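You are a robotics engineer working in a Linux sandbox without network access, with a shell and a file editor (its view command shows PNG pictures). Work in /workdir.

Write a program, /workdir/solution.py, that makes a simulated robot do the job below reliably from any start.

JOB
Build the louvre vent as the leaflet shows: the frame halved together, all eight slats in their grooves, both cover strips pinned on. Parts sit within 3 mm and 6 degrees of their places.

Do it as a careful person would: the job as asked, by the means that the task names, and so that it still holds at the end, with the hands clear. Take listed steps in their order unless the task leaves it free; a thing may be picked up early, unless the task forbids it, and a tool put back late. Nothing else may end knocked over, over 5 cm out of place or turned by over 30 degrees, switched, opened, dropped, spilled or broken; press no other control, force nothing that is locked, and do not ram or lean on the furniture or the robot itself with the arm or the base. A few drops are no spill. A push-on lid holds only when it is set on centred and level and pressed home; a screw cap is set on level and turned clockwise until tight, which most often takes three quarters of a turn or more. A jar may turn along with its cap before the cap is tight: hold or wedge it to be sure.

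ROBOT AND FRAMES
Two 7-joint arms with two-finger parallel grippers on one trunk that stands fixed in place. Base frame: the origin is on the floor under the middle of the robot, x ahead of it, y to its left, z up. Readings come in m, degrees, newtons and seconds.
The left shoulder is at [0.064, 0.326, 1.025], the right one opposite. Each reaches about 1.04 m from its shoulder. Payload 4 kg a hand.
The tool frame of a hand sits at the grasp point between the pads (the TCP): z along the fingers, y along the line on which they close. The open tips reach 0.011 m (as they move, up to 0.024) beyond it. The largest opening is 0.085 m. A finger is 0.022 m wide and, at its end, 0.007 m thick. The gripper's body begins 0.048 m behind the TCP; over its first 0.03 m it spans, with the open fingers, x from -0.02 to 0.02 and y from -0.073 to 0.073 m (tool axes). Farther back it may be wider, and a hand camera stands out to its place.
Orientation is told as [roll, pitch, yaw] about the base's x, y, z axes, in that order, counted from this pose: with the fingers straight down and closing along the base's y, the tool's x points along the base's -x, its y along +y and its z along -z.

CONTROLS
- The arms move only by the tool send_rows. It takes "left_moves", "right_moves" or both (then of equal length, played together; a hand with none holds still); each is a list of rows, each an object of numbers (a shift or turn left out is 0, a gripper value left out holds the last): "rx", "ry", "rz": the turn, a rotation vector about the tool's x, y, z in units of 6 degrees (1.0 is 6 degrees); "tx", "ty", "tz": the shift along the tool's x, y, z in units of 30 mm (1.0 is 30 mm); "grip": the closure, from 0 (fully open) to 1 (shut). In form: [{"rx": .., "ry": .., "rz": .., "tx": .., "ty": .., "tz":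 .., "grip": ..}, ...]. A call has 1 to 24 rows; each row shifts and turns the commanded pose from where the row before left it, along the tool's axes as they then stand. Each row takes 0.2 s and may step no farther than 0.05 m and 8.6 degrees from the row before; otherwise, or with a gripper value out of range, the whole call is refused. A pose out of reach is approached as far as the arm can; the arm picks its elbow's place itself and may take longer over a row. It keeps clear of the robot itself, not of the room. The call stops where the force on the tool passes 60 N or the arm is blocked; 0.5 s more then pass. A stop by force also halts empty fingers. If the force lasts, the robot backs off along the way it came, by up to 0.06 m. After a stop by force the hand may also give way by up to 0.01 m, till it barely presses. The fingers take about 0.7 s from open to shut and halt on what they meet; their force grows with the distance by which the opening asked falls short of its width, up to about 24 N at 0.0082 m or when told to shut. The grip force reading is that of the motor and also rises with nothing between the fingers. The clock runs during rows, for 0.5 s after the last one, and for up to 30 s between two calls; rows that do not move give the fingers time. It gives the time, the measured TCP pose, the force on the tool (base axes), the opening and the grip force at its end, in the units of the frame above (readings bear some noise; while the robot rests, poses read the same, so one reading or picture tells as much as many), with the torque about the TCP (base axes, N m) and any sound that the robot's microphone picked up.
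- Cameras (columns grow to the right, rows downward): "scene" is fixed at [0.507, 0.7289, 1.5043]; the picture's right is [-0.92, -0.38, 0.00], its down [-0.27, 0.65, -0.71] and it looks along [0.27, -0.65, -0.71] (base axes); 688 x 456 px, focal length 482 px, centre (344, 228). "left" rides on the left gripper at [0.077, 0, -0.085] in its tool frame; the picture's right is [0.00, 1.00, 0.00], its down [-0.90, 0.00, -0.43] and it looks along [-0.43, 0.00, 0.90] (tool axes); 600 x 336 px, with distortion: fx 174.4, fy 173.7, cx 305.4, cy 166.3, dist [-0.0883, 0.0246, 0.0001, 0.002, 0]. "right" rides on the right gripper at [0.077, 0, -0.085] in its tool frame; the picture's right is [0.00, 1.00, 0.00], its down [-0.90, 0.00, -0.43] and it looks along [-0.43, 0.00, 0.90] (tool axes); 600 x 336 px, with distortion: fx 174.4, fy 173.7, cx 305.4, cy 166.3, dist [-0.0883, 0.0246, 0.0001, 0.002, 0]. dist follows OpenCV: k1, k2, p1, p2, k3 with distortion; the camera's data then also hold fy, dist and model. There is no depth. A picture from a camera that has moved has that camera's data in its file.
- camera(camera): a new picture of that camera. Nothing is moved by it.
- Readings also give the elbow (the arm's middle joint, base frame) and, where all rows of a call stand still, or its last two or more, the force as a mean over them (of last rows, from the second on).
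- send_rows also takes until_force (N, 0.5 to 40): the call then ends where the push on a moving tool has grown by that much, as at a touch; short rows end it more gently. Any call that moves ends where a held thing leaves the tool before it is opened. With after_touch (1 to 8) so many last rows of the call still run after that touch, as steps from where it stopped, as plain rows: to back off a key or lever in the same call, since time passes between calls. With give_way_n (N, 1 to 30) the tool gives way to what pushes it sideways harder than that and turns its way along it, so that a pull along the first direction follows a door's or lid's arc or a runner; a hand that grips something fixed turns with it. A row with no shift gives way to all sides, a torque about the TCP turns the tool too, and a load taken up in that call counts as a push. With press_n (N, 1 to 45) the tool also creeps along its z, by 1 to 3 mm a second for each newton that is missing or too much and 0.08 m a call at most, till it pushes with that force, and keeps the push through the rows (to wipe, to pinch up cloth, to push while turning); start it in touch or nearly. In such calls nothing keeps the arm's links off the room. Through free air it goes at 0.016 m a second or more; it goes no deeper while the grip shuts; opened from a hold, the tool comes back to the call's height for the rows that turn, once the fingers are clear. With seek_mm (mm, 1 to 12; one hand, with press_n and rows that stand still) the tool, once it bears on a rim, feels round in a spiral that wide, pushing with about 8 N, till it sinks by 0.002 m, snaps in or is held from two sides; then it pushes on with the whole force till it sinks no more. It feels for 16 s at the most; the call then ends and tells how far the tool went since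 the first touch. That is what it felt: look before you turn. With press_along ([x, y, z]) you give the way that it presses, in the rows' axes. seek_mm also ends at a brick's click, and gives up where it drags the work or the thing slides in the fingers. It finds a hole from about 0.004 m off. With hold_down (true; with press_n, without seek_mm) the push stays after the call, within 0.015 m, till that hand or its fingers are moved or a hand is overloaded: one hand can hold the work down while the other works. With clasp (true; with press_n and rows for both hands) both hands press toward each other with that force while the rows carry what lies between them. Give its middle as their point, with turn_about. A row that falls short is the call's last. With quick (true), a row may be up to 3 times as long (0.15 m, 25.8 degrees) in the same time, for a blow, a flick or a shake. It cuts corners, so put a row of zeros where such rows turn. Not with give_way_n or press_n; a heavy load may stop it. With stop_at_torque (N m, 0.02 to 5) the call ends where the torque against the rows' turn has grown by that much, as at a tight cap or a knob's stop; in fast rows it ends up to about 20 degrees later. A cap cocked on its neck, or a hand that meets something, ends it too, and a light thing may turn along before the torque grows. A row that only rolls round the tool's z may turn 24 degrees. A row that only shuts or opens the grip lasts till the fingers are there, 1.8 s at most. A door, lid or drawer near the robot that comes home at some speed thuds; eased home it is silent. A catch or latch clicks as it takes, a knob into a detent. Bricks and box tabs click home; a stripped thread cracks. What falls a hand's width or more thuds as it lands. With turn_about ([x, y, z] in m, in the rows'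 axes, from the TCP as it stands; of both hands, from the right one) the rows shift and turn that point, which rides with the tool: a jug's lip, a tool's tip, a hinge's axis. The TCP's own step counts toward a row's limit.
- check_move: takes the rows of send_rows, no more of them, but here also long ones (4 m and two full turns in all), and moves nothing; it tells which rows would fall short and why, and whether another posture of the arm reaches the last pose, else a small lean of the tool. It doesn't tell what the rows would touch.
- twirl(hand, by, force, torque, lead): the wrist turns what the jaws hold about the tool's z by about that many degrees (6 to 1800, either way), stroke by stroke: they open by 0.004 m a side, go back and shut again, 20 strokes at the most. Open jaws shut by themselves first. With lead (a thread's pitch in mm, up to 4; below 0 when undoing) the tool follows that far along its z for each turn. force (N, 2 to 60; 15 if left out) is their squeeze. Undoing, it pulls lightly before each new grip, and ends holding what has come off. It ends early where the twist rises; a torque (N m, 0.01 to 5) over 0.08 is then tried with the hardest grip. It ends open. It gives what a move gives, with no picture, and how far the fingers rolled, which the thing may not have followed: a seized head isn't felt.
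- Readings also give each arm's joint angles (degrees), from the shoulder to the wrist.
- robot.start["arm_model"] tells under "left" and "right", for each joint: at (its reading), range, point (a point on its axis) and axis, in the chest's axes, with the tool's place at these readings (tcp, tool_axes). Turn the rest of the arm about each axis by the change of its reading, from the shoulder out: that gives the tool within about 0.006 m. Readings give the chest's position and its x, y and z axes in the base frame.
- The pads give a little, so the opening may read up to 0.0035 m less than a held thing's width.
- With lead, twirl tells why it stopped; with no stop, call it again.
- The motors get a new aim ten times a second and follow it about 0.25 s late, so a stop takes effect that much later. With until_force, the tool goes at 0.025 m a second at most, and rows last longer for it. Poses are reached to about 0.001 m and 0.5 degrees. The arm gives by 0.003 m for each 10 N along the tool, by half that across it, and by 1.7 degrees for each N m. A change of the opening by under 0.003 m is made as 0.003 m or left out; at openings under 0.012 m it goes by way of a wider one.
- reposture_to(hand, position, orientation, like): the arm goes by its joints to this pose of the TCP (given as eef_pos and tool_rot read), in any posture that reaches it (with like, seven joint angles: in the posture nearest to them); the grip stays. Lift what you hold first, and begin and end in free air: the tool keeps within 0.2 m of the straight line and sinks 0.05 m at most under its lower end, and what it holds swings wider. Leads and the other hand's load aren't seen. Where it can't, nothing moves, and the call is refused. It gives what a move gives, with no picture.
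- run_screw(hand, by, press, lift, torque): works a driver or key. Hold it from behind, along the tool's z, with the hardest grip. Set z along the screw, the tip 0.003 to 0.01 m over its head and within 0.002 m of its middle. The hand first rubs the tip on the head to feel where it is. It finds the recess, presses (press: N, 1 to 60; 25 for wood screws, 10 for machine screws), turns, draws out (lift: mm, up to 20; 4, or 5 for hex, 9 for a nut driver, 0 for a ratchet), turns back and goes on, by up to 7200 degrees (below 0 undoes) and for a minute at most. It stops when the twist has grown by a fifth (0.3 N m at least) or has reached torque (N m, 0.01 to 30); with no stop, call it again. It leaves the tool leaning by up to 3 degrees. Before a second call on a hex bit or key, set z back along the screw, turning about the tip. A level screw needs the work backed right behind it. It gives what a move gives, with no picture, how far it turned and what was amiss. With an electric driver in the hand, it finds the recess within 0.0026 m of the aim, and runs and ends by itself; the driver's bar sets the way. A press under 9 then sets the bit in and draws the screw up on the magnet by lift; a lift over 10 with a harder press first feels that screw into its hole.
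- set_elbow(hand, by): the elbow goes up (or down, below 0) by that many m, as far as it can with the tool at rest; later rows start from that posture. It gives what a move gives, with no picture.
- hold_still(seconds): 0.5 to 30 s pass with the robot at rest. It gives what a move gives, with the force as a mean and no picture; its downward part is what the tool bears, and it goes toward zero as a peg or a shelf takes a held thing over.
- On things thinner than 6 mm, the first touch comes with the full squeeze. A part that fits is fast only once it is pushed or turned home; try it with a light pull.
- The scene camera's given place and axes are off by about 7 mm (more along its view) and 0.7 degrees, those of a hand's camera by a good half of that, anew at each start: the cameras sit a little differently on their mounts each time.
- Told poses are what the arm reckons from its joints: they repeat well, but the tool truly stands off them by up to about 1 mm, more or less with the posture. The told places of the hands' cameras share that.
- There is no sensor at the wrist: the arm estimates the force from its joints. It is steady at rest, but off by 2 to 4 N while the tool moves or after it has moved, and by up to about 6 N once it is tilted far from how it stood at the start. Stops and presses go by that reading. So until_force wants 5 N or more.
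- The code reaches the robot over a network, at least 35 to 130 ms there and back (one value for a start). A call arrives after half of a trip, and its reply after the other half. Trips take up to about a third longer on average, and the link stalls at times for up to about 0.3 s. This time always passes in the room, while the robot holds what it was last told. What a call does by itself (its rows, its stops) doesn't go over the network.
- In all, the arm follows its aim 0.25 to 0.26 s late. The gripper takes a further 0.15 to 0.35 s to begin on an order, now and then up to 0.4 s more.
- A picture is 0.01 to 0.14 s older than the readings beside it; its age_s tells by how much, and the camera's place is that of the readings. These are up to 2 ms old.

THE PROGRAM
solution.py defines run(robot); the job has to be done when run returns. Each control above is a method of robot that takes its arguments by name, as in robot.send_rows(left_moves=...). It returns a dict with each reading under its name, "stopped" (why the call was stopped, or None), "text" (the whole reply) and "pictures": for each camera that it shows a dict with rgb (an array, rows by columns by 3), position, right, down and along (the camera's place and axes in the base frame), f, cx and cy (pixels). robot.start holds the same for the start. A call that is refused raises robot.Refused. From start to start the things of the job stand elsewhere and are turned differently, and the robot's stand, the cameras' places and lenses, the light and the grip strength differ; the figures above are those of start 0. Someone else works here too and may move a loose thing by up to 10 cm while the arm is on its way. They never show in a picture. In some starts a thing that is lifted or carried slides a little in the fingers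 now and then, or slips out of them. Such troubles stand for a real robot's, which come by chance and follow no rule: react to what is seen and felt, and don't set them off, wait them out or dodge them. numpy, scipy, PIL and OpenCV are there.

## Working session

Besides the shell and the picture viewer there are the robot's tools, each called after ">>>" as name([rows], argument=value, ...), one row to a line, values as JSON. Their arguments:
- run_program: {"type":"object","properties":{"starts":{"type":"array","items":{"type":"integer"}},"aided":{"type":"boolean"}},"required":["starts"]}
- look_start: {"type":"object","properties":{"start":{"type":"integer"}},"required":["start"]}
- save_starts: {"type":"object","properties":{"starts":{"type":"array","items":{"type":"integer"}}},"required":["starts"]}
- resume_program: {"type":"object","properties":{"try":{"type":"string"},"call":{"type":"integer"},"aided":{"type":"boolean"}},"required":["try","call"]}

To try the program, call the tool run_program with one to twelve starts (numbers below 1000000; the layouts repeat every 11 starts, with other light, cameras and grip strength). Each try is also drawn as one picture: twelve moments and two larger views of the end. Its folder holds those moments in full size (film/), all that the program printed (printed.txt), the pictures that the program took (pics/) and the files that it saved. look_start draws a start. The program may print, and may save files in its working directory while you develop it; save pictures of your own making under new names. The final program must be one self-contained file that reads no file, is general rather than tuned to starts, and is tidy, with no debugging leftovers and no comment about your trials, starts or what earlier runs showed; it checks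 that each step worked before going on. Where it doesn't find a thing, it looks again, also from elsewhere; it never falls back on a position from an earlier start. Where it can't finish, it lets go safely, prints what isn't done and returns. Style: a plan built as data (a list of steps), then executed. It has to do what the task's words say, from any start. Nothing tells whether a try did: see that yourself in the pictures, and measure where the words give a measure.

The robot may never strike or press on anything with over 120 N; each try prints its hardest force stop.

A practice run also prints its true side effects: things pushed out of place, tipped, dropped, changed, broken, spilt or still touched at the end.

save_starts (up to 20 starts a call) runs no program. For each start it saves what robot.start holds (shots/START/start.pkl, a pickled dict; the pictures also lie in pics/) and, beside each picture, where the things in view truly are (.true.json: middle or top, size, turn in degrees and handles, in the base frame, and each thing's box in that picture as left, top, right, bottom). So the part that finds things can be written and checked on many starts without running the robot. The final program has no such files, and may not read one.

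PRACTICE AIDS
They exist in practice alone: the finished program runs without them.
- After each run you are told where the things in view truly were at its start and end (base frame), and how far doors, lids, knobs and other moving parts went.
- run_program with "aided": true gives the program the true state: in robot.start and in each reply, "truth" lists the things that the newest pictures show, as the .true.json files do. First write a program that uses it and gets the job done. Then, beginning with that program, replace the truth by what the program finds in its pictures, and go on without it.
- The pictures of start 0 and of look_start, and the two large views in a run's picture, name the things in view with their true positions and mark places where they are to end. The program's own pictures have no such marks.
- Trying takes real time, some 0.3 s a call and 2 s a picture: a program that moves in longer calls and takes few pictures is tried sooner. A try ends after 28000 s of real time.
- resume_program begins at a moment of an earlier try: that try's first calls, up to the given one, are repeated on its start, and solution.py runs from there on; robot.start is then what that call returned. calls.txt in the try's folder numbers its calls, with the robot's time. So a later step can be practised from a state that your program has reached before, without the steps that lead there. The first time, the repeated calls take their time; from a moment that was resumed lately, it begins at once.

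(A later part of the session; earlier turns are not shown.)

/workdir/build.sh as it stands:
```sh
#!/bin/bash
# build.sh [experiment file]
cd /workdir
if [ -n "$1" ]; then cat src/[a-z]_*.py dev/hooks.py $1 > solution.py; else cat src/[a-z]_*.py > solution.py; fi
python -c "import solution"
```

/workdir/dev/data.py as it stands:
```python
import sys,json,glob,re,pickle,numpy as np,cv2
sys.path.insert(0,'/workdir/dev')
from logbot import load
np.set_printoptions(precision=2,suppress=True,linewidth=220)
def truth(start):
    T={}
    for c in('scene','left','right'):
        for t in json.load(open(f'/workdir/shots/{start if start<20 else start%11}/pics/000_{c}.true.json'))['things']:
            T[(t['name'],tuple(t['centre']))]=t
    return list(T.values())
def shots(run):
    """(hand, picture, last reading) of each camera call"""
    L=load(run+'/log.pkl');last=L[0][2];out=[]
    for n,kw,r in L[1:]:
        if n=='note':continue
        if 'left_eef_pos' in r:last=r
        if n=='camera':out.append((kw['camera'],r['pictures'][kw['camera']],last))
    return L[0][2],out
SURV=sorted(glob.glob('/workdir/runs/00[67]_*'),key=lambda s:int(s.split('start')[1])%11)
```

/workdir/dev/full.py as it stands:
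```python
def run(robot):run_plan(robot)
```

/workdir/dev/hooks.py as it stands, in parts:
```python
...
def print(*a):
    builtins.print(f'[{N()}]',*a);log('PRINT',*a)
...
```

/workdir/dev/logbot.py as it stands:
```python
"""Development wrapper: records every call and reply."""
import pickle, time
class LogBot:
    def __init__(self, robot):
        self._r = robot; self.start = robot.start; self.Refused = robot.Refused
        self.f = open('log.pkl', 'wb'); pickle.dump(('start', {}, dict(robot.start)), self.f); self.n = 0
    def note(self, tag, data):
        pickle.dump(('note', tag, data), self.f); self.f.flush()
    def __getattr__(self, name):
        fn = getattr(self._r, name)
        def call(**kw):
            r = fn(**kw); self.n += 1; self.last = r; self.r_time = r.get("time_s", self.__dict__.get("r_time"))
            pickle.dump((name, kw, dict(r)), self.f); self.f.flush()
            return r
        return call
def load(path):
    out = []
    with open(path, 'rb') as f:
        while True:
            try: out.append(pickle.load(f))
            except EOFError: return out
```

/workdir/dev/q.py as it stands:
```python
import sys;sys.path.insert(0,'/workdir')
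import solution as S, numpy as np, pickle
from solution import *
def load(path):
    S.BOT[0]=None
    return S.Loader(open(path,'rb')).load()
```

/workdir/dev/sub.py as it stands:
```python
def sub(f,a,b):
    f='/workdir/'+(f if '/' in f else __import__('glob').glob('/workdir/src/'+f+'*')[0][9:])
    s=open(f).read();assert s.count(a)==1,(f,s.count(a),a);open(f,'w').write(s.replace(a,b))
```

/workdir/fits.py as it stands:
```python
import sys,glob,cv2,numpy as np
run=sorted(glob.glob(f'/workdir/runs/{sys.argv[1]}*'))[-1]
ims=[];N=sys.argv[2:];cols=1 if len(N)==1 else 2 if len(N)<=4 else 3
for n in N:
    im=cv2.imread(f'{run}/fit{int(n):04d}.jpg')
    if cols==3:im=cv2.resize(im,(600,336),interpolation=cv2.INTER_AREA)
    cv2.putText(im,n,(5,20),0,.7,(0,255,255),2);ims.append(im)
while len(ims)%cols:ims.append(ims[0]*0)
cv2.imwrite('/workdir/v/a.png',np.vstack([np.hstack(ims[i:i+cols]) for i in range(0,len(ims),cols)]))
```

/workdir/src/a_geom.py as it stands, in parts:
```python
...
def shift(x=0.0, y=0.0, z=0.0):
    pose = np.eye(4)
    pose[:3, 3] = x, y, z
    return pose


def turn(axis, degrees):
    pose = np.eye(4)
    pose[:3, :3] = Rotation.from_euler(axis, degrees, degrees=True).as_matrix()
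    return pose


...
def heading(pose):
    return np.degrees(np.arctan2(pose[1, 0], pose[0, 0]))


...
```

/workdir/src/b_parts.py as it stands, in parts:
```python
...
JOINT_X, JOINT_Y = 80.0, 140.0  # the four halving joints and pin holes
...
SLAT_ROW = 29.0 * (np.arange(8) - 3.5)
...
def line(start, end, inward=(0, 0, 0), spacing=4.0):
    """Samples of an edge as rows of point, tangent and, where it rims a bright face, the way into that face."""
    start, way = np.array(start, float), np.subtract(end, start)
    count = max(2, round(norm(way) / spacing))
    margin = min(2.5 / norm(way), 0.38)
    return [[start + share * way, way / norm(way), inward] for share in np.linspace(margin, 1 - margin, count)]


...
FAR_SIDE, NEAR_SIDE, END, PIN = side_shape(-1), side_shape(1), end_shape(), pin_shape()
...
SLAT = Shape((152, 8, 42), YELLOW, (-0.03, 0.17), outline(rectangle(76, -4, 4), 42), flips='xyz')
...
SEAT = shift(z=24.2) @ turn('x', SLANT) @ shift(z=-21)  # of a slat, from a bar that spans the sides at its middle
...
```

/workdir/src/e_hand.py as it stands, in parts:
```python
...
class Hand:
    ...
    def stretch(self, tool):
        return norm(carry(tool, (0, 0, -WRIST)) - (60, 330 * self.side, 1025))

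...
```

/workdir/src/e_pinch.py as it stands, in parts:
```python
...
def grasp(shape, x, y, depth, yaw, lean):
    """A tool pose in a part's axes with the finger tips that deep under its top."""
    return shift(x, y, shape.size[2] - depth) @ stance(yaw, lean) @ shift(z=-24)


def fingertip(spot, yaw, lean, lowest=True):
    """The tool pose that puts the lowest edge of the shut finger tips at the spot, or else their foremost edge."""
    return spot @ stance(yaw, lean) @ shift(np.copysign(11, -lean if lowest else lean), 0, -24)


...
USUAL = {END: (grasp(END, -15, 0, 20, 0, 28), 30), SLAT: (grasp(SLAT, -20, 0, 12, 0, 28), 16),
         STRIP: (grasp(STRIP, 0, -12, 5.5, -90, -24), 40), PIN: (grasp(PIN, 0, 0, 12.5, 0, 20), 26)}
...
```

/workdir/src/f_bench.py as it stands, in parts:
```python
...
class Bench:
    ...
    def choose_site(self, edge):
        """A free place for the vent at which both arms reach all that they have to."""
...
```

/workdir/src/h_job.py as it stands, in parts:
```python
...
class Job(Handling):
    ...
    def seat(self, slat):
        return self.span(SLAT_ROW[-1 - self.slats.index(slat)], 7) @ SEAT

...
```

```bash
cd /workdir; ./lg 027_start2 380 400 all | head -40; ./lg 027_start7 400 470 all | grep -v "^\[[0-9]*\]    " | head -80
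```

```text
[380]   move right [591.1  -6.7 815. ] err [-0.46 -0.28 -0.72] F [ 0.6 -0.3  1.4] w 26.0 st 550 
[381]   move right [592.1  -6.2 811.7] err [ 0.54  0.22 -0.32] F [1.1 0.2 1.9] w 26.0 st 550 
[383]   move right [591.9  -6.8 861.8] err [ 0.35 -0.39 -0.22] F [ 1.5 -0.7  0. ] w 40.3 st 559 
[384] fit right 1 warp [ 0.   -0.    0.08 -0.02  0.05  0.  ] ((6, 4, 2.5, 2),)
[384]        frame  [ 0.03 -0.04 -0.   -0.   -0.    0.06] [[0, 0], [0, 0]]  
[384]        far side  [ 0.03  0.05  0.   -0.   -0.    0.06] [[0, 0], [0, 0]] missed TRUE [-0.8  0.7  0.2]
[384]        near side  [ 0.03 -0.13 -0.   -0.   -0.    0.06] [[0, 0], [0, 0]] missed TRUE [-1.   0.9  0.1]
[384]        end 1  [-0.14 -0.04 -0.   -0.   -0.    0.06] [[50, 50], [10, 10]]  TRUE [-1.   0.1  0.2]
[384]        end 2  [ 0.2  -0.03  0.   -0.   -0.    0.06] [[5, 5], [3, 3]] missed TRUE [-0.9  0.8  0.1]
[384]        cover strip 1  [-0.18 -0.36  0.   -0.   -0.   -0.05] [[89, 89], [11, 11]]  TRUE [-0.2  1.1  0.1]
[384]        cover strip 2  [-0.28 -0.52 -0.   -0.   -0.   -0.11] [[102, 104], [11, 11]]  TRUE [-0.1  0.3  0.1]
[384] ==== cover strip 2
[384] ---- begin pin 1
[385]   move right [ 480.  -400.2 1019.9] err [ 0.04 -0.23 -0.15] F [1.1 0.3 0.8] w 40.3 st 523 
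[386]   move left [606.2 233.2 854. ] err [ 0.09 -0.31  0.17] F [0.7 0.1 2.2] w 26.0 st 467 
[387] fit left 1 warp [-0.01  0.11 -0.12 -0.01  0.02  0.02] ((6, 4, 2.5, 2),)
[387]        pin block  [-0.24 -0.45  0.    0.    0.    0.  ] [[38, 38], [13, 13]]  
[388]   move left [607.  233.6 827.8] err [ 1.07  0.58 -0.31] F [0.3 0.  2.7] w 26.0 st 461 
[389]   move left [606.9 233.2 798.6] err [0.97 0.17 0.49] F [1.2 0.  2.9] w 26.0 st 457 
[390] CHOOSE_ROUTE None
[391]   move left [607.1 232.9 798.4] err [ 1.17 -0.13  2.26] F [ 0.4 -0.7  4.4] w 16.1 st 455 
[391] FEEL 16.1
[392]   move left [607.1 232.9 798.4] err [ 1.17 -0.13  0.5 ] F [ 1.4 -0.2  3.6] w 16.1 st 455 
[394]   move left [590.8 233.2 840.1] err [ 0.26  0.41 -0.08] F [ 1.8 -0.7  0.4] w 27.6 st 447 
[394] PRINT pin 1: the pin 1 cannot be brought to its hole
[395]   move left [586.7 226.4 890.8] err [0.74 0.49 0.15] F [ 0.1 -0.2  3. ] w 0.0 st 394 
[397]   move left [623.  148.5 893.3] err [ 0.05 -0.26  0.23] F [-0.9 -0.7  4. ] w 0.0 st 601 
[399]   move left [623.  320.7 894.2] err [0.74 0.02 0.88] F [ 0.7 -2.1  2. ] w 0.0 st 509 
[400]   move left [737.2 171.5 847.2] err [ 0.12  0.13 -0.09] F [-0.5  0.1  1.8] w 16.1 st 616 
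[401]   move left [737.4 171.7 846.3] err [0.33 0.34 0.76] F [ 0.3 -0.4  1.6] w 16.1 st 616 
[402]   move left [737.3 171.4 843.8] err [0.24 0.04 0.01] F [-0.3 -0.6  1.3] w 16.1 st 616 
[403]   move left [737.3 171.4 842.8] err [0.25 0.05 0.76] F [-0.1 -0.2  1.3] w 16.1 st 616 
[404]   move left [737.3 171.4 840.5] err [0.26 0.05 0.21] F [0.5 0.8 1.3] w 16.1 st 616 
[405]   move left [737.3 171.3 839.2] err [ 0.27 -0.04  0.66] F [1.2 0.5 1.2] w 16.1 st 615 
[406]   move left [737.4 171.2 836.8] err [ 0.38 -0.14  0.01] F [1.1 0.4 1.3] w 16.1 st 615 
[407]   move left [737.4 171.6 835.8] err [0.38 0.26 0.77] F [ 0.8 -0.1  1. ] w 16.1 st 615 
[407] FEEL 0.0 9s
[408]   move left [737.2 171.3 834.7] err [0.05 0.06 0.66] F [0.4 0.2 1.1] w 16.1 st 615 
[409]   move left [737.1 171.3 832.4] err [-0.05  0.06  0.26] F [0.9 0.3 1.9] w 16.1 st 614 
[410]   move left [737.2 171.2 830.5] err [ 0.05 -0.04  0.26] F [ 0.5 -0.2  1.7] w 16.1 st 614 
[411]   move left [736.9 171.2 828.2] err [-0.25 -0.05 -0.14] F [ 0.8 -0.4  0.8] w 16.1 st 613 
[412]   move left [736.9 171.6 826.6] err [-0.25  0.35  0.16] F [ 1.2 -0.3  1.7] w 16.1 st 613 
[413]   move left [737.  171.4 825.1] err [-0.15  0.15  0.56] F [1.  0.  1.7] w 16.1 st 613 
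[413] FEEL 0.0 9s
[413] SINK [0. 0.] 11s
[415]   move left [736.7 170.1 855.4] err [-0.46 -1.14  0.86] F [ 1.  -1.3 -0.9] w 26.2 st 618 
[416]   move left [746.8 174.5 857.9] err [-0.16  0.22  0.03] F [-0.3  0.2  0.2] w 0.0 st 626 
[417]   move left [746.8 174.5 858.2] err [-0.16  0.22  0.33] F [-0.3  0.2  0.2] w 0.0 st 626 
[419]   move left [747.  174.3 833.9] err [0.05 0.01 3.03] F [-0.2  1.6  5.5] w 0.0 st 622 
[420]   move left [746.2 173.1 857.8] err [-0.76 -1.18 -0.07] F [1.1 0.2 0.3] w 0.0 st 626 
[420] PRESS 0.0 7s
[420] ==== pin 2
[420] ---- begin pin 3
[421]   move left [606.4 361.3 853.2] err [ 0.06 -0.01  0.45] F [-0.7 -0.5  0.7] w 25.9 st 457 
[422] fit left 1 warp [ 0.    0.25 -0.24 -0.03 -0.01 -0.01] ((6, 4, 2.5, 2),)
[423]   move left [606.2 361.  827.9] err [-0.45 -0.16 -0.13] F [-0.3 -0.4  1.9] w 25.9 st 451 
[424]   move left [606.5 361.7 797.9] err [-0.17  0.55 -0.13] F [0.4 0.7 1. ] w 25.9 st 446 
[426] CAN_FOLLOW True
[426] CHOOSE_ROUTE [array([559., -92., 777.])]
[427]   move left [551.3 -88.5 866.1] err [0.15 0.55 0.17] F [-0.6  0.6  0.1] w 16.1 st 560 
[428] fit left 1 warp [-0.    0.13 -0.14 -0.    0.08  0.08] ((6, 4, 2.5, 2),)
[429]   move left [550.7 -87.6 849.4] err [-0.04  0.88 -0.29] F [-0.3  0.6  1.5] w 16.1 st 556 
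[430]   move left [551.2 -87.6 847.8] err [0.5  0.73 0.17] F [-0.3  0.7  1.2] w 16.1 st 556 
[431]   move left [551.1 -87.7 845.8] err [0.39 0.65 0.16] F [-0.7  0.2  1.1] w 16.1 st 555 
[432]   move left [551.2 -87.7 843.6] err [ 0.48  0.67 -0.05] F [ 0.1 -0.1  1.4] w 16.1 st 555 
[433]   move left [551.1 -87.5 841.9] err [0.37 0.89 0.24] F [-0.3 -0.1  1.5] w 16.1 st 555 
[434]   move left [551.  -88.  839.7] err [0.26 0.41 0.03] F [0.4 0.4 1.7] w 16.1 st 554 
[435]   move left [551.1 -87.8 837.4] err [ 0.36  0.63 -0.28] F [ 0.7 -0.1  1.8] w 16.1 st 554 
[436]   move left [551.  -87.9 836.3] err [0.25 0.55 0.61] F [ 0.9 -0.3  2.5] w 16.1 st 554 
[436] FEEL 0.0 11s
[437]   move left [551.1 -86.6 835.3] err [0.11 0.92 0.59] F [ 0.4 -0.2  2. ] w 16.1 st 553 
[438]   move left [551.3 -86.8 832.9] err [0.31 0.71 0.09] F [-0.2  0.5  1.6] w 16.1 st 553 
[439]   move left [551.5 -86.8 830.5] err [ 0.51  0.71 -0.41] F [-0.2 -0.2  1.9] w 16.1 st 553 
[440]   move left [551.5 -86.7 829.6] err [0.51 0.81 0.59] F [ 0.6 -0.2  0.9] w 16.1 st 552 
[441]   move left [551.3 -86.8 827.5] err [0.3  0.7  0.39] F [ 1.  -0.4  0.8] w 16.1 st 552 
[442]   move left [551.4 -87.  825. ] err [ 0.4   0.5  -0.21] F [ 0.2 -0.7  1.2] w 16.1 st 551 
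[442] FEEL 0.0 10s
[442] SINK [0. 0.] 13s
[444]   move left [551.5 -86.9 855.3] err [0.53 0.66 0.09] F [ 0.8  0.5 -0.4] w 26.2 st 558 
[445]   move left [561.2 -91.5 858.4] err [0.54 0.12 0.29] F [-0.7  0.5  1.9] w 0.0 st 568 
[446]   move left [561.2 -91.5 858.4] err [0.54 0.12 0.29] F [-0.7  0.4  1.9] w 0.0 st 568 
[448]   move left [561.1 -91.1 833.8] err [0.41 0.47 2.69] F [-0.5  1.3  5.2] w 0.0 st 564 
[449]   move left [560.2 -91.5 858. ] err [-0.46  0.12 -0.11] F [ 0.7  0.1 -0.1] w 0.0 st 568 
[449] PRESS -0.3 6s
[449] ==== pin 3
[449] ---- begin pin 4
[450]   move left [605.5 398.6 854.6] err [-1.06 -0.72  0.81] F [0.5 0.4 0.1] w 25.9 st 460 
[451] fit left 1 warp [ 0.    0.19 -0.19 -0.02 -0.03 -0.02] ((6, 4, 2.5, 2),)
[452]   move left [606.4 399.6 828.5] err [0.07 0.45 0.57] F [ 0.  -0.2  0.6] w 25.9 st 454 
[453]   move left [605.8 398.8 797.9] err [-0.54 -0.33 -0.03] F [0.1 1.2 0.4] w 25.9 st 449 
[455] CAN_FOLLOW True
[455] CHOOSE_ROUTE [array([584., 187., 777.])]
[456]   move left [575.6 183.5 866.5] err [-0.38 -0.79  0.47] F [ 0.2  1.  -0.5] w 16.1 st 469 
[457] fit left 1 warp [-0.01 -0.01  0.02  0.01 -0.01 -0.01] ((6, 4, 2.5, 2),)
[458]   move left [576.2 185.4 849.3] err [-0.74  0.27 -0.27] F [0.6 0.2 2. ] w 16.1 st 465 
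[459]   move left [577.4 185.2 847.2] err [ 0.62  0.03 -0.31] F [0.6 0.  1.4] w 16.1 st 465 
[460]   move left [577.2 185.  845.4] err [ 0.4  -0.16 -0.12] F [0.1 0.  2. ] w 16.1 st 465 
[461]   move left [576.9 185.2 843.3] err [ 0.07  0.04 -0.23] F [ 0.3 -0.4  1.6] w 16.1 st 464 
[462]   move left [577.2 185.3 841.4] err [ 0.34  0.15 -0.14] F [ 0.6 -0.3  1.7] w 16.1 st 464 
[463]   move left [577.  185.3 839.2] err [ 0.11  0.16 -0.35] F [ 0.5 -0.1  1.9] w 16.1 st 463 
[464]   move left [577.1 185.3 837.2] err [ 0.19  0.17 -0.36] F [ 0.  -0.1  1.8] w 16.1 st 463 
[465]   move left [576.8 185.4 835.2] err [-0.14  0.28 -0.37] F [-0.3 -0.3  1.9] w 16.1 st 462 
[465] FEEL 0.0 11s
[466]   move left [577.1 186.1 834.3] err [-0.06  0.5  -0.3 ] F [-0.3 -1.2  2. ] w 16.1 st 461 
[467]   move left [577.2 186.1 832.2] err [ 0.04  0.5  -0.5 ] F [ 0.  -1.   2.2] w 16.1 st 461 
[468]   move left [577.2 186.1 831. ] err [0.04 0.5  0.2 ] F [-0.2 -0.5  2.6] w 16.1 st 461 
[469]   move left [577.5 185.9 829. ] err [0.34 0.3  0.1 ] F [-0.9 -0.7  2.2] w 16.1 st 461 
[470]   move left [577.  185.7 826.7] err [-0.16  0.1  -0.3 ] F [-0.2 -0.6  1.2] w 16.1 st 460 
```

```bash
cd /workdir; cat > dev/sites.py <<'E'
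import sys;sys.path.insert(0,'/workdir/dev')
from q import *
from data import truth
def job_for(i):
    job=load('/workdir/runs/027_start7/'+sorted(f for f in __import__('os').listdir('/workdir/runs/027_start7') if f.startswith('state'))[0])
    T=truth(i);job.table=740
    def P(t,off=0):return shift(t['centre'][0]*1000,t['centre'][1]*1000,740)@turn('z',t['yaw']+off)
    g=lambda k:sorted([t for t in T if k in t['name']],key=lambda t:-t['centre'][1])
    job.far.pose=P(g('far')[0],90);job.near.pose=P(g('near')[0],90)
    for e,t in zip(job.ends,g('vent end')):e.pose=P(t,90)
    for e,t in zip(job.strips,g('strip')):e.pose=P(t,-90)
    sl=g('slat')[::-1]
    job.slats[0].pose=P(sl[0],90)
    pins=g('pin')
    c=np.mean([t['centre'] for t in pins],0)
    return job,pins
if __name__=='__main__':
  for i in range(11):
    job,pins=job_for(i)
    p=pins[-1]['centre'];q=pins[0]['centre']
    job.block.pose=shift(p[0]*1000,p[1]*1000+57,740) if len(pins)==4 else shift(600,330,740)
    site=job.choose_site(518)
    L=job.left
    out=[]
    for lean,depth in((20,12.5),(28,11.5)):
        for yaw in(-24,-30):
            out.append(L.stretch(site@shift(80,-140,0)@shift(z=44+34)@turn('z',yaw-heading(site))@grasp(PIN,0,0,depth,0,lean)))
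    print(i,len(pins),site[:2,3],round(heading(site)),'slat',round(L.stretch(site@shift(y=SLAT_ROW[0])@SEAT@shift(z=55)@USUAL[SLAT][0])),'end',round(job.right.stretch(site @ shift(0, JOINT_Y, 55) @ USUAL[END][0])),'pin',np.round(out))
E
python dev/sites.py
```

```text
[0] 0 2 [650.  40.] -6 slat 693 end 689 pin [688. 687. 644. 642.]
[0] 1 2 [650.  40.] -6 slat 693 end 689 pin [688. 687. 644. 642.]
[0] 2 2 [660.  20.] -9 slat 698 end 691 pin [704. 702. 660. 657.]
[0] 3 2 [650.  40.] -6 slat 693 end 689 pin [688. 687. 644. 642.]
[0] 4 2 [650.  40.] -6 slat 693 end 689 pin [688. 687. 644. 642.]
[0] 5 2 [670.  10.] -12 slat 694 end 702 pin [713. 711. 669. 666.]
[0] 6 2 [660.  20.] -9 slat 698 end 691 pin [704. 702. 660. 657.]
[0] 7 2 [650.  40.] -6 slat 693 end 689 pin [688. 687. 644. 642.]
[0] 8 2 [660.  20.] -9 slat 698 end 691 pin [704. 702. 660. 657.]
[0] 9 2 [650.  40.] -6 slat 693 end 689 pin [688. 687. 644. 642.]
[0] 10 2 [670.   0.] -12 slat 702 end 695 pin [719. 717. 675. 672.]
```

```bash
cd /workdir; cat > /tmp/e.py <<'E'
import sys;sys.path.insert(0,'/workdir/dev')
from sub import sub
sub('e_p','grasp(PIN, 0, 0, 12.5, 0, 20)','grasp(PIN, 0, 0, 11.5, 0, 28)')
sub('h_','fingertip(head @ shift(z=24), yaw, 20)','fingertip(head @ shift(z=24), yaw, 28)')
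sub('h_','force, yaw=0, lean=20):','force, yaw=0):')
sub('h_','tool = lambda z: fingertip(spot @ shift(z=z), yaw, lean)','tool = lambda z: fingertip(spot @ shift(z=z), yaw, 28)')
sub('h_',', 23, 12, lean=28))',', 23, 12))')
sub('h_','fingertip(self.seat(slat) @ shift(z=72), 0, 20)','fingertip(self.seat(slat) @ shift(z=72), 0, 28)')
sub('b_','''"""The upright and the bottom edges of a bar's two end faces."""
    return [sample for end in (-x, x) for sample in line((end, -y, 0), (end, y, 0), spacing=y / 4)''','''"""The upright and the top edges of a bar's two end faces."""
    return [sample for end in (-x, x) for sample in line((end, -y, height), (end, y, height), spacing=y / 4)''')
E
python /tmp/e.py; ls -l --time-style=full-iso runs/027_start2/fit0032.jpg runs/027_start2/film.png runs/027_start7/fit003* runs/027_start7/film.png runs/026_start3/film.png; tail -3 runs/027_start7/calls.txt; python fits.py 027_start2 51 93
```

```text
-rw-r--r-- 1 agent agent 1717352 1970-01-01 00:00:00.000000000 +0000 runs/026_start3/film.png
-rw-r--r-- 1 agent agent 1682235 1970-01-01 00:00:00.000000000 +0000 runs/027_start2/film.png
-rw-r--r-- 1 agent agent  125217 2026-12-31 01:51:20.904098247 +0000 runs/027_start2/fit0032.jpg
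-rw-r--r-- 1 agent agent 1768597 1970-01-01 00:00:00.000000000 +0000 runs/027_start7/film.png
-rw-r--r-- 1 agent agent  123455 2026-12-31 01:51:33.425799555 +0000 runs/027_start7/fit0032.jpg
-rw-r--r-- 1 agent agent  120409 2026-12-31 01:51:40.923480248 +0000 runs/027_start7/fit0038.jpg
488 771.3 s send_rows
489 771.4 s camera
490 775.0 s send_rows
```

```bash
cd /workdir; ./build.sh dev/full.py
```

```text
(no output)
```

>>> run_program(starts=[5,8,10,1], aided=true)

```text
start 5: the program ran to its end; ended at 613 s after 435 calls; force stops 0; side effects: none; picture: runs/029_start5/film.png
truly, at the start (base frame, m): far vent side middle [0.791, -0.026, 0.762], turned -110.0 degrees; near vent side middle [0.603, -0.015, 0.762], turned -105.0 degrees; vent end middle [0.692, -0.224, 0.762], turned -91.0 degrees; cover strip middle [0.723, -0.334, 0.746], turned 0.0 degrees; vent end middle [0.663, -0.278, 0.762], turned -97.0 degrees; cover strip middle [0.784, -0.43, 0.746], turned -10.0 degrees; louvre slat middle [0.767, 0.404, 0.769], turned -102.0 degrees; louvre slat middle [0.761, 0.376, 0.769], turned -102.0 degrees; louvre slat middle [0.755, 0.347, 0.769], turned -102.0 degrees; louvre slat middle [0.749, 0.319, 0.769], turned -102.0 degrees; louvre slat middle [0.743, 0.29, 0.769], turned -102.0 degrees; louvre slat middle [0.736, 0.262, 0.769], turned -102.0 degrees; louvre slat middle [0.73, 0.234, 0.769], turned -102.0 degrees; louvre slat middle [0.724, 0.205, 0.769], turned -102.0 degrees; headed pin middle [0.569, 0.306, 0.769], turned -82.0 degrees; headed pin middle [0.575, 0.268, 0.769], turned -82.0 degrees
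truly, at the end (base frame, m): far vent side middle [0.79, -0.013, 0.762], turned -102.0 degrees; near vent side middle [0.633, 0.019, 0.762], turned -102.0 degrees; vent end middle [0.74, 0.14, 0.762], turned -102.0 degrees; cover strip middle [0.79, -0.014, 0.79], turned 78.0 degrees; vent end middle [0.684, -0.134, 0.762], turned -101.0 degrees; cover strip middle [0.634, 0.019, 0.79], turned 78.0 degrees; louvre slat middle [0.69, -0.097, 0.764], turned -101.0 degrees; louvre slat middle [0.697, -0.068, 0.764], turned -101.0 degrees; louvre slat middle [0.703, -0.04, 0.764], turned -101.0 degrees; louvre slat middle [0.708, -0.011, 0.764], turned -101.0 degrees; louvre slat middle [0.715, 0.017, 0.764], turned -101.0 degrees; louvre slat middle [0.721, 0.045, 0.764], turned -101.0 degrees; louvre slat middle [0.726, 0.074, 0.764], turned -101.0 degrees; louvre slat middle [0.732, 0.102, 0.764], turned -101.0 degrees; headed pin middle [0.662, 0.156, 0.789], turned -75.0 degrees; headed pin middle [0.605, -0.118, 0.789], turned -112.0 degrees
[85] end 2: the sides do not stand square to each other
[430] The louvre vent is built.
[435] VERDICT 0.6 0.1 1.2 0.3 0.8 0.5 0.7 0.5 0.8 1.0 0.3 0.3 1.1 0.7 0.5 0.6 ? ?

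start 8: the program ran to its end; ended at 810 s after 558 calls; force stops 0; side effects: none; picture: runs/029_start8/film.png
truly, at the start (base frame, m): far vent side middle [0.794, -0.025, 0.762], turned -104.0 degrees; near vent side middle [0.626, -0.037, 0.762], turned -108.0 degrees; vent end middle [0.736, -0.229, 0.762], turned -88.0 degrees; cover strip middle [0.738, -0.343, 0.746], turned 1.0 degrees; vent end middle [0.717, -0.283, 0.762], turned -83.0 degrees; cover strip middle [0.8, -0.453, 0.746], turned 12.0 degrees; louvre slat middle [0.736, 0.422, 0.769], turned -92.0 degrees; louvre slat middle [0.735, 0.393, 0.769], turned -92.0 degrees; louvre slat middle [0.733, 0.364, 0.769], turned -92.0 degrees; louvre slat middle [0.732, 0.335, 0.769], turned -92.0 degrees; louvre slat middle [0.731, 0.306, 0.769], turned -92.0 degrees; louvre slat middle [0.73, 0.277, 0.769], turned -92.0 degrees; louvre slat middle [0.728, 0.248, 0.769], turned -92.0 degrees; louvre slat middle [0.727, 0.219, 0.769], turned -92.0 degrees; headed pin middle [0.577, 0.283, 0.769], turned -93.0 degrees; headed pin middle [0.575, 0.246, 0.769], turned -93.0 degrees
truly, at the end (base frame, m): far vent side middle [0.782, -0.016, 0.762], turned -102.0 degrees; near vent side middle [0.625, 0.017, 0.762], turned -102.0 degrees; vent end middle [0.732, 0.137, 0.762], turned -102.0 degrees; cover strip middle [0.782, -0.016, 0.79], turned 78.0 degrees; vent end middle [0.675, -0.137, 0.762], turned -102.0 degrees; cover strip middle [0.626, 0.017, 0.79], turned 78.0 degrees; louvre slat middle [0.683, -0.1, 0.764], turned -102.0 degrees; louvre slat middle [0.688, -0.071, 0.764], turned -102.0 degrees; louvre slat middle [0.694, -0.043, 0.764], turned -102.0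 degrees; louvre slat middle [0.7, -0.014, 0.764], turned -102.0 degrees; louvre slat middle [0.707, 0.014, 0.764], turned -102.0 degrees; louvre slat middle [0.712, 0.042, 0.764], turned -102.0 degrees; louvre slat middle [0.718, 0.071, 0.764], turned -102.0 degrees; louvre slat middle [0.724, 0.099, 0.764], turned -102.0 degrees; headed pin middle [0.654, 0.154, 0.789], turned -76.0 degrees; headed pin middle [0.596, -0.12, 0.789], turned -113.0 degrees
[85] end 2: the sides do not stand square to each other
[193] slat 5: the slat 5 slipped out of the fingers
[252] slat 5: the slat 5 slipped out of the fingers
[313] slat 6: the slat 6 slipped out of the fingers
[358] slat 8: the slat 8 has slid in the fingers
[553] The louvre vent is built.
[558] VERDICT 1.4 1.0 1.9 1.0 2.1 1.0 1.3 0.8 1.6 1.3 0.8 1.0 1.8 1.4 1.2 0.9 ? ?

start 10: the program ran to its end; ended at 698 s after 470 calls; force stops 0; side effects: none; picture: runs/029_start10/film.png
truly, at the start (base frame, m): far vent side middle [0.828, -0.022, 0.762], turned -96.0 degrees; near vent side middle [0.637, 0.0, 0.762], turned -98.0 degrees; vent end middle [0.752, -0.223, 0.762], turned -91.0 degrees; cover strip middle [0.717, -0.347, 0.746], turned 1.0 degrees; vent end middle [0.739, -0.288, 0.762], turned -96.0 degrees; cover strip middle [0.829, -0.441, 0.746], turned -13.0 degrees; louvre slat middle [0.781, 0.398, 0.769], turned -95.0 degrees; louvre slat middle [0.778, 0.369, 0.769], turned -95.0 degrees; louvre slat middle [0.776, 0.34, 0.769], turned -95.0 degrees; louvre slat middle [0.774, 0.311, 0.769], turned -95.0 degrees; louvre slat middle [0.771, 0.283, 0.769], turned -95.0 degrees; louvre slat middle [0.769, 0.254, 0.769], turned -95.0 degrees; louvre slat middle [0.767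, 0.225, 0.769], turned -95.0 degrees; louvre slat middle [0.764, 0.196, 0.769], turned -95.0 degrees; headed pin middle [0.614, 0.376, 0.769], turned -92.0 degrees; headed pin middle [0.612, 0.338, 0.769], turned -92.0 degrees
truly, at the end (base frame, m): far vent side middle [0.751, -0.016, 0.762], turned -103.0 degrees; near vent side middle [0.595, 0.018, 0.762], turned -103.0 degrees; vent end middle [0.704, 0.138, 0.762], turned -102.0 degrees; cover strip middle [0.752, -0.016, 0.79], turned 77.0 degrees; vent end middle [0.643, -0.136, 0.762], turned -103.0 degrees; cover strip middle [0.595, 0.018, 0.79], turned 77.0 degrees; louvre slat middle [0.65, -0.098, 0.764], turned -102.0 degrees; louvre slat middle [0.658, -0.07, 0.764], turned -102.0 degrees; louvre slat middle [0.664, -0.042, 0.764], turned -102.0 degrees; louvre slat middle [0.67, -0.014, 0.764], turned -102.0 degrees; louvre slat middle [0.677, 0.015, 0.764], turned -102.0 degrees; louvre slat middle [0.683, 0.043, 0.764], turned -102.0 degrees; louvre slat middle [0.688, 0.071, 0.764], turned -102.0 degrees; louvre slat middle [0.696, 0.1, 0.764], turned -102.0 degrees; headed pin middle [0.626, 0.155, 0.789], turned -77.0 degrees; headed pin middle [0.564, -0.118, 0.789], turned -114.0 degrees
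[159] slat 4: the slat 4 slipped out of the fingers
[175] slat 4: the slat 4 slipped out of the fingers
[288] cover strip 2: the holes of the cover strip 2 are not over those of the frame
[300] cover strip 2: the holes of the cover strip 2 are not over those of the frame
[312] cover strip 2: the holes of the cover strip 2 are not over those of the frame
[465] The louvre vent is built.
[470] VERDICT 0.6 0.7 1.0 0.8 0.6 1.1 0.9 0.9 1.1 0.9 1.0 1.0 0.6 1.3 0.4 0.7 ? ?

start 1: the program ran to its end; ended at 605 s after 447 calls; force stops 0; side effects: none; picture: runs/029_start1/film.png
truly, at the start (base frame, m): far vent side middle [0.838, -0.018, 0.762], turned -103.0 degrees; near vent side middle [0.655, 0.026, 0.762], turned -91.0 degrees; vent end middle [0.692, -0.223, 0.762], turned -90.0 degrees; cover strip middle [0.755, -0.344, 0.746], turned -3.0 degrees; vent end middle [0.733, -0.277, 0.762], turned -92.0 degrees; cover strip middle [0.726, -0.429, 0.746], turned 8.0 degrees; louvre slat middle [0.736, 0.452, 0.769], turned -91.0 degrees; louvre slat middle [0.736, 0.423, 0.769], turned -91.0 degrees; louvre slat middle [0.735, 0.394, 0.769], turned -91.0 degrees; louvre slat middle [0.735, 0.365, 0.769], turned -91.0 degrees; louvre slat middle [0.734, 0.336, 0.769], turned -91.0 degrees; louvre slat middle [0.734, 0.307, 0.769], turned -91.0 degrees; louvre slat middle [0.733, 0.278, 0.769], turned -91.0 degrees; louvre slat middle [0.733, 0.249, 0.769], turned -91.0 degrees; headed pin middle [0.581, 0.366, 0.769], turned -78.0 degrees; headed pin middle [0.589, 0.329, 0.769], turned -78.0 degrees
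truly, at the end (base frame, m): far vent side middle [0.742, 0.01, 0.762], turned -99.0 degrees; near vent side middle [0.583, 0.034, 0.762], turned -99.0 degrees; vent end middle [0.683, 0.16, 0.762], turned -99.0 degrees; cover strip middle [0.742, 0.01, 0.79], turned 81.0 degrees; vent end middle [0.641, -0.116, 0.762], turned -99.0 degrees; cover strip middle [0.584, 0.035, 0.79], turned 81.0 degrees; louvre slat middle [0.647, -0.079, 0.764], turned -99.0 degrees; louvre slat middle [0.652, -0.05, 0.764], turned -99.0 degrees; louvre slat middle [0.656, -0.022, 0.764], turned -99.0 degrees; louvre slat middle [0.661, 0.007, 0.764], turned -99.0 degrees; louvre slat middle [0.664, 0.036, 0.764], turned -99.0 degrees; louvre slat middle [0.669, 0.064, 0.764], turned -99.0 degrees; louvre slat middle [0.674, 0.093, 0.764], turned -99.0 degrees; louvre slat middle [0.678, 0.122, 0.764], turned -99.0 degrees; headed pin middle [0.604, 0.173, 0.789], turned -74.0 degrees; headed pin middle [0.562, -0.104, 0.789], turned -110.0 degrees
[442] The louvre vent is built.
[447] VERDICT 0.4 0.6 0.5 1.0 0.7 0.6 1.0 0.9 0.9 1.0 0.7 0.3 0.9 0.4 0.2 1.0 ? ?
```

```bash
cd /workdir; for r in 5 8 10 1; do echo == $r; grep -o "move [a-z]*.* st [0-9]*" runs/029_start$r/dev.txt | awk '{print $NF, $2}' | sort -n | tail -2 | tr '\n' ' '; echo; grep "NOTE_GRIP" runs/029_start$r/dev.txt | awk '{printf "%s%s ", $1,$3}'; echo; grep "SIDE_ERR" runs/029_start$r/dev.txt | tr '\n' ' ' | sed 's/SIDE_ERRORS//g'; echo; grep "EASE False\|SINK\|PRESS" runs/029_start$r/dev.txt | tr '\n' ' '; echo; done
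```

```text
== 5
735 left 735 left 
[38]1.4 [51]4.4 [67]0.9 [71]1.0 [93]3.2 [109]1.2 [113]1.0 [135]1.2 [149]0.6 [163]0.6 [177]0.5 [191]2.1 [205]0.7 [219]1.3 [233]0.7 [256]1.4 [268]3.5 
[60]  [-0.55  0.04] [85]  [1.72 1.93] [102]  [-0.78 -0.89] [127]  [ 0.14 -1.11] [249]  [0.84 0.25] [428]  [0.82 0.23] 
[81] PRESS -0.3 [123] PRESS -0.5 6s [313] SINK [-0.85  1.47] 51s [320] PRESS -0.7 6s [358] SINK [-1.7  0. ] 64s [365] PRESS -0.6 6s [387] SINK [0. 0.] 14s [394] PRESS -1.1 6s [416] SINK [0. 0.] 15s [423] PRESS -0.3 7s 
== 8
734 left 735 left 
[38]1.0 [51]1.3 [67]0.7 [71]0.8 [93]1.1 [109]0.9 [113]0.6 [135]0.7 [149]0.6 [166]0.1 [180]0.5 [300]0.9 [330]0.4 [344]0.3 [358]2.7 [372]0.3 [395]2.7 [407]9.2 [427]3.6 
[60]  [-0.13 -0.15] [85]  [2.36 1.75] [102]  [-0.77  0.35] [127]  [ 0.21 -0.24] [388]  [0.9  0.19] [551]  [0.89 0.17] 
[81] PRESS -0.1 [123] PRESS -0.0 [151] EASE False [439] SINK [2. 0.] 15s [451] SINK [1.7 0. ] 17s [458] PRESS 0.5 6s [480] SINK [0. 0.] 15s [487] PRESS 0.7 7s [509] SINK [0. 0.] 12s [516] PRESS 0.4 7s [539] SINK [0. 0.] 14s [546] PRESS 0.7 6s 
== 10
715 left 715 left 
[38]0.9 [51]4.3 [67]0.7 [71]0.7 [92]0.9 [96]0.7 [118]0.6 [132]0.5 [146]0.6 [192]1.5 [206]0.6 [220]1.1 [234]0.6 [248]0.7 [271]1.6 [283]3.8 [295]3.7 [307]3.3 [319]2.6 
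[60]  [0.03 0.46] [85]  [1.16 2.28] [110]  [ 0.37 -0.46] [264]  [0.64 0.38] [463]  [0.65 0.38] 
[81] PRESS 0.1 [106] PRESS 0.1 [347] SINK [0. 0.] 13s [354] PRESS -0.5 7s [376] SINK [0. 0.] 19s [383] PRESS -0.1 6s [422] SINK [-0.85  1.47] 56s [429] PRESS -0.5 7s [451] SINK [0. 0.] 14s [458] PRESS 0.0 7s 
== 1
701 right 702 right 
[39]0.8 [52]0.7 [65]2.5 [81]0.6 [85]2.2 [106]0.9 [110]0.5 [132]0.6 [146]0.7 [160]0.3 [174]0.6 [188]0.2 [202]0.4 [216]0.1 [230]0.4 [253]0.4 [265]2.1 
[74]  [ 1.09 -0.57] [99]  [0.63 0.94] [124]  [ 0.17 -0.78] [246]  [0.51 0.22] [440]  [0.51 0.24] 
[95] PRESS 0.3 [120] PRESS -0.0 5s [293] SINK [0. 0.] 14s [300] PRESS -0.3 6s [337] SINK [-0.85  1.47] 56s [344] PRESS 0.1 7s [382] SINK [-0.85  1.47] 61s [389] PRESS -0.2 6s [428] SINK [-0.85  1.47] 56s [435] PRESS 0.0 7s 
```

View /workdir/runs/029_start8/film.png

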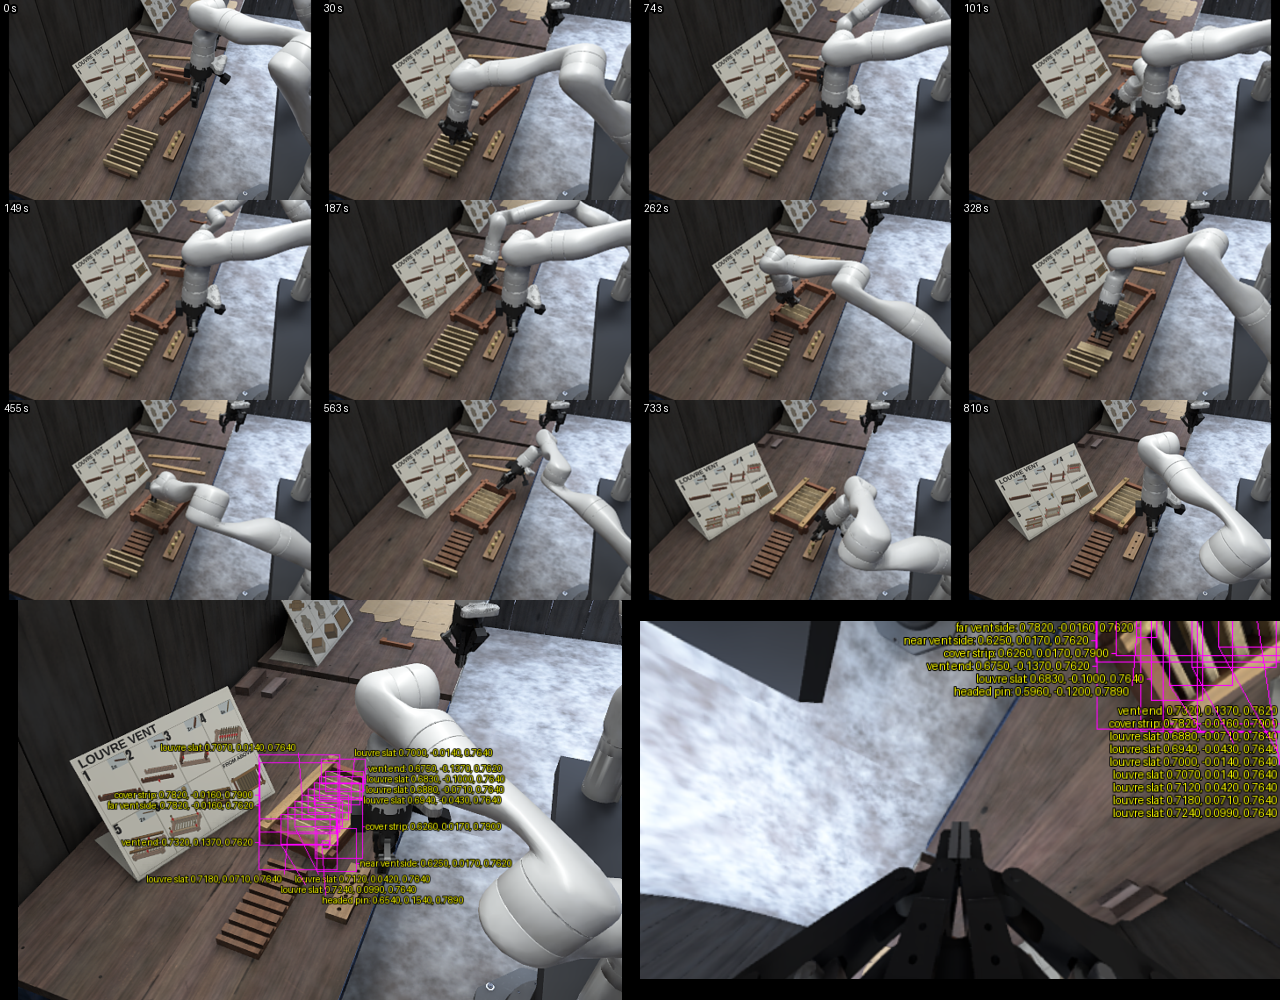

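```bash
cd /workdir; ls runs/029_start8/film runs/029_start8/pics | head -100 | tr '\n' ' '; cat mont.py; awk '$2>555 && $2<740' runs/029_start8/calls.txt | awk 'NR%12==0' | tr '\n' ';'
```

```text
runs/029_start8/film: 00_0s.png 01_30s.png 02_74s.png 03_101s.png 04_149s.png 05_187s.png 06_262s.png 07_328s.png 08_455s.png 09_563s.png 10_733s.png 11_810s.png  runs/029_start8/pics: 000_left.json 000_left.png 000_right.json 000_right.png 000_scene.json 000_scene.png 005_right.json 005_right.png 007_right.json 007_right.png 009_right.json 009_right.png 012_right.json 012_right.png 014_right.json 014_right.png 018_left.json 018_left.png 021_left.json 021_left.png 023_left.json 023_left.png 026_left.json 026_left.png 040_right.json 040_right.png 047_right.json 047_right.png 052_right.json 052_right.png 055_right.json 055_right.png 062_right.json 062_right.png 068_right.json 068_right.png 070_right.json 070_right.png 072_right.json 072_right.png 075_right.json 075_right.png 081_right.json 081_right.png 086_right.json 086_right.png 100_right.json 100_right.png 102_right.json 102_right.png 105_right.json 105_right.png 111_right.json 111_right.png 117_right.json 117_right.png 119_right.json 119_right.png 121_right.json 121_right.png 124_right.json 124_right.png 130_right.json 130_right.png 134_right.json 134_right.png 148_right.json 148_right.png 151_right.json 151_right.png 154_left.json 154_left.png 160_left.json 160_left.png 168_left.json 168_left.png 170_left.json 170_left.png 176_left.json 176_left.png 187_left.json 187_left.png 189_left.json 189_left.png 195_left.json import cv2,numpy as np,sys
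def mont(files,out,cols=2,scale=1.0,flip=True):
    ims=[]
    for f in files:
        im=cv2.imread(f)
        if flip and 'scene' not in f: im=im[::-1,::-1].copy()
        im=cv2.resize(im,None,fx=scale,fy=scale,interpolation=cv2.INTER_CUBIC)
        cv2.putText(im,f.split('/')[-1],(5,15),0,0.5,(0,255,255),1)
        ims.append(im)
    h=max(i.shape[0] for i in ims); w=max(i.shape[1] for i in ims)
    ims=[cv2.copyMakeBorder(i,0,h-i.shape[0],0,w-i.shape[1],0) for i in ims]
    while len(ims)%cols: ims.append(ims[0]*0)
    cv2.imwrite(out,np.vstack([np.hstack(ims[i:i+cols]) for i in range(0,len(ims),cols)]))
if __name__=='__main__':
    mont(sys.argv[4:],sys.argv[1],int(sys.argv[2]),float(sys.argv[3]))
357 580.5 s send_rows;369 592.2 s send_rows;381 614.3 s send_rows;393 629.7 s send_rows;405 644.9 s send_rows;417 663.4 s send_rows;429 675.6 s send_rows;441 684.7 s send_rows;453 694.5 s send_rows;465 710.2 s send_rows;477 720.5 s send_rows;489 732.9 s camera;
```

```bash
cd /workdir; ./lg 029_start8 386 432 all | grep "move\|begin\|NOTE" | cut -c1-130
```

```text
[387]   move right [702.4   0.1 869.7] err [-0.26 -0.05  0.08] F [0.3 1.1 0.6] w 0.0 st 674 
[388] ---- begin cover strip 1
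[389]   move right [ 715.6 -344.1  821.8] err [ 0.06 -0.25 -1.44] F [ 0.6 -0.3  1.1] w 40.0 st 536 
[391]   move right [ 715.  -342.6  797. ] err [ 0.32  0.33 -0.54] F [-0.5  1.   1.3] w 40.0 st 532 
[392]   move right [ 714.3 -342.8  768.3] err [-0.36  0.13  0.76] F [-0.1  2.3  3.3] w 40.0 st 530 
[394]   move right [776.4 -37.4 824.1] err [-0.61  0.21 -0.15] F [-0.8  0.9 -1.1] w 26.0 st 717 
[395] NOTE_GRIP 2.7
[396]   move right [776.8 -38.9 815.5] err [ 0.27 -0.7   0.7 ] F [ 0.9  0.3 -1.5] w 26.0 st 714 
[397]   move right [776.8 -38.5 812.4] err [ 0.27 -0.3   1.3 ] F [ 1.1 -0.3  0.6] w 26.0 st 714 
[399]   move right [775.8 -38.3 861.5] err [-0.74 -0.13  0.4 ] F [ 1.5  2.2 -0.9] w 40.0 st 719 
[400] ---- begin cover strip 2
[401]   move right [ 778.8 -457.4  823.4] err [-0.06 -0.33  0.68] F [ 0.5 -0.3  2.5] w 40.0 st 621 
[403]   move right [ 779.4 -456.7  799.9] err [1.19 0.29 2.31] F [0.7 2.  3.9] w 40.0 st 617 
[404]   move right [ 777.9 -457.7  767.3] err [-0.29 -0.71 -0.29] F [0.1 1.2 2.7] w 40.0 st 615 
[406]   move right [619.5  -4.9 823.7] err [0.03 0.3  0.29] F [ 1.2 -0.1 -0.5] w 26.0 st 576 
[407] NOTE_GRIP 9.2
[408]   move right [619.1  -7.6 818.6] err [ 0.07 -0.02  0.66] F [ 0.6  0.  -0.2] w 26.0 st 570 
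[409]   move right [619.4  -7.9 813.7] err [ 0.37 -0.32 -0.54] F [0.2 0.  0. ] w 26.0 st 570 
[411]   move right [619.5  -7.8 863. ] err [ 0.5  -0.24 -1.24] F [-0.8 -0.2 -0.2] w 40.0 st 576 
[412] ---- begin pin 1
[413]   move right [ 479.2 -400.6 1018.9] err [-0.83 -0.63 -1.08] F [-0.2  2.4  0. ] w 40.0 st 521 
[414]   move left [560.1 171.  853.2] err [-0.    0.72  0.38] F [-0.8  1.  -0.5] w 26.0 st 398 
[416]   move left [560.  170.5 827.9] err [-0.4   0.14  0.67] F [-1.3  0.2 -0.4] w 26.0 st 393 
[417]   move left [560.8 170.9 797.4] err [0.38 0.52 0.17] F [ 0.3  0.  -1.1] w 26.0 st 389 
[420]   move left [ 744.8 -147.9  865.3] err [0.7  0.96 0.02] F [-0.6  0.8 -2. ] w 16.0 st 700 
[422]   move left [ 744.1 -148.5  849. ] err [ 0.31  0.41 -0.02] F [-0.9 -0.3 -1. ] w 16.0 st 697 
[423]   move left [ 743.9 -148.5  848.2] err [-0.03  0.29  0.91] F [-0.5 -0.3 -0.9] w 16.0 st 697 
[424]   move left [ 743.2 -149.8  846.4] err [-0.71 -1.    0.86] F [-0.1 -0.2 -0.5] w 16.0 st 697 
[425]   move left [ 743.6 -149.   845.4] err [-0.29 -0.18  1.62] F [ 0.1  0.  -0.1] w 16.0 st 697 
[426]   move left [ 743.8 -149.3  855.1] err [ 0.02 -0.39  0.7 ] F [ 0.3 -0.5 -1. ] w 16.0 st 698 
[427] NOTE_GRIP 3.6
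[428]   move left [ 740.2 -148.3  848.8] err [-0.1  -0.58  0.41] F [ 0.3 -0.4 -0.1] w 16.0 st 694 
[429]   move left [ 740.3 -148.7  847.5] err [-0.   -0.98  0.91] F [-0.3 -0.5 -0.3] w 16.0 st 694 
[430]   move left [ 740.2 -148.9  845.2] err [-0.11 -1.18  0.41] F [-0.8 -0.6  0.2] w 16.0 st 694 
[431]   move left [ 740.3 -148.4  844.4] err [-0.01 -0.68  1.41] F [-0.7 -0.6  0.5] w 16.0 st 694 
[432]   move left [ 740.2 -148.7  843.5] err [-0.11 -0.98  2.31] F [-1.1 -0.2  2.6] w 16.0 st 693 
```

```bash
cd /workdir; ls runs/029_start8/pics/*.png | tail -42 | head -22 | xargs -n1 basename | tr '\n' ' '; python mont.py v/a.png 2 1.0 runs/029_start8/film/09_563s.png runs/029_start8/film/10_733s.png; python - <<'E'
import cv2
im=cv2.imread('/workdir/v/a.png')[::-1,::-1];cv2.imwrite('/workdir/v/a.png',im)
E
```

```text
340_left.png 348_left.png 350_left.png 356_left.png 358_left.png 360_left.png 362_left.png 365_left.png 367_left.png 372_left.png 380_left.png 382_left.png 387_left.png 395_left.png 397_left.png 402_left.png 411_left.png 417_left.png 424_left.png 427_right.png 429_right.png 431_right.png 
```

View /workdir/v/a.png

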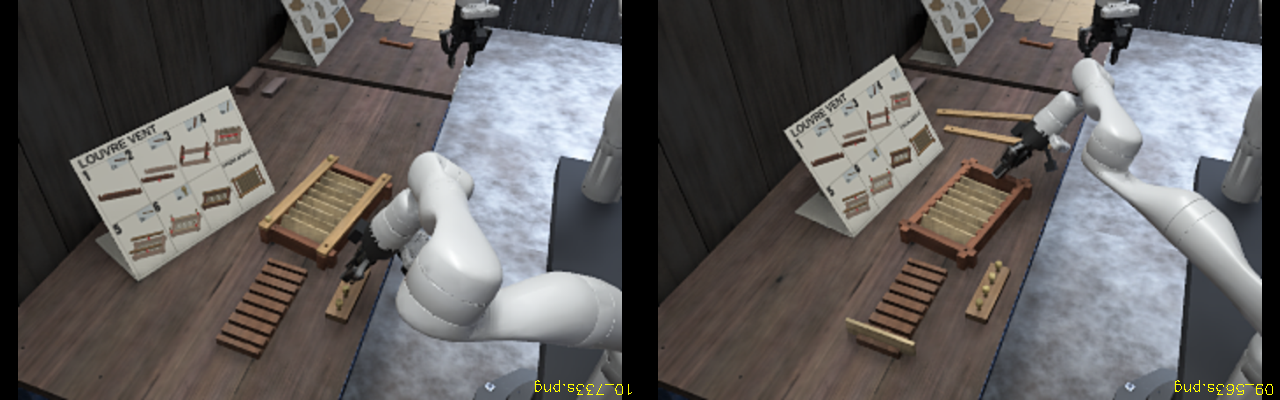

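```bash
cd /workdir; ls runs/029_start8/pics/*.png | tail -23 | xargs -n1 basename | tr '\n' ' '; python mont.py v/a.png 3 0.8 $(ls runs/029_start8/pics/*.png | tail -22 | head -9)
```

```text
427_right.png 429_right.png 431_right.png 433_right.png 436_right.png 441_right.png 446_right.png 448_right.png 453_right.png 458_right.png 462_left.png 468_left.png 474_left.png 508_left.png 514_left.png 538_left.png 544_left.png 567_left.png 573_left.png 599_right.png 601_right.png 605_right.png 607_right.png 
```

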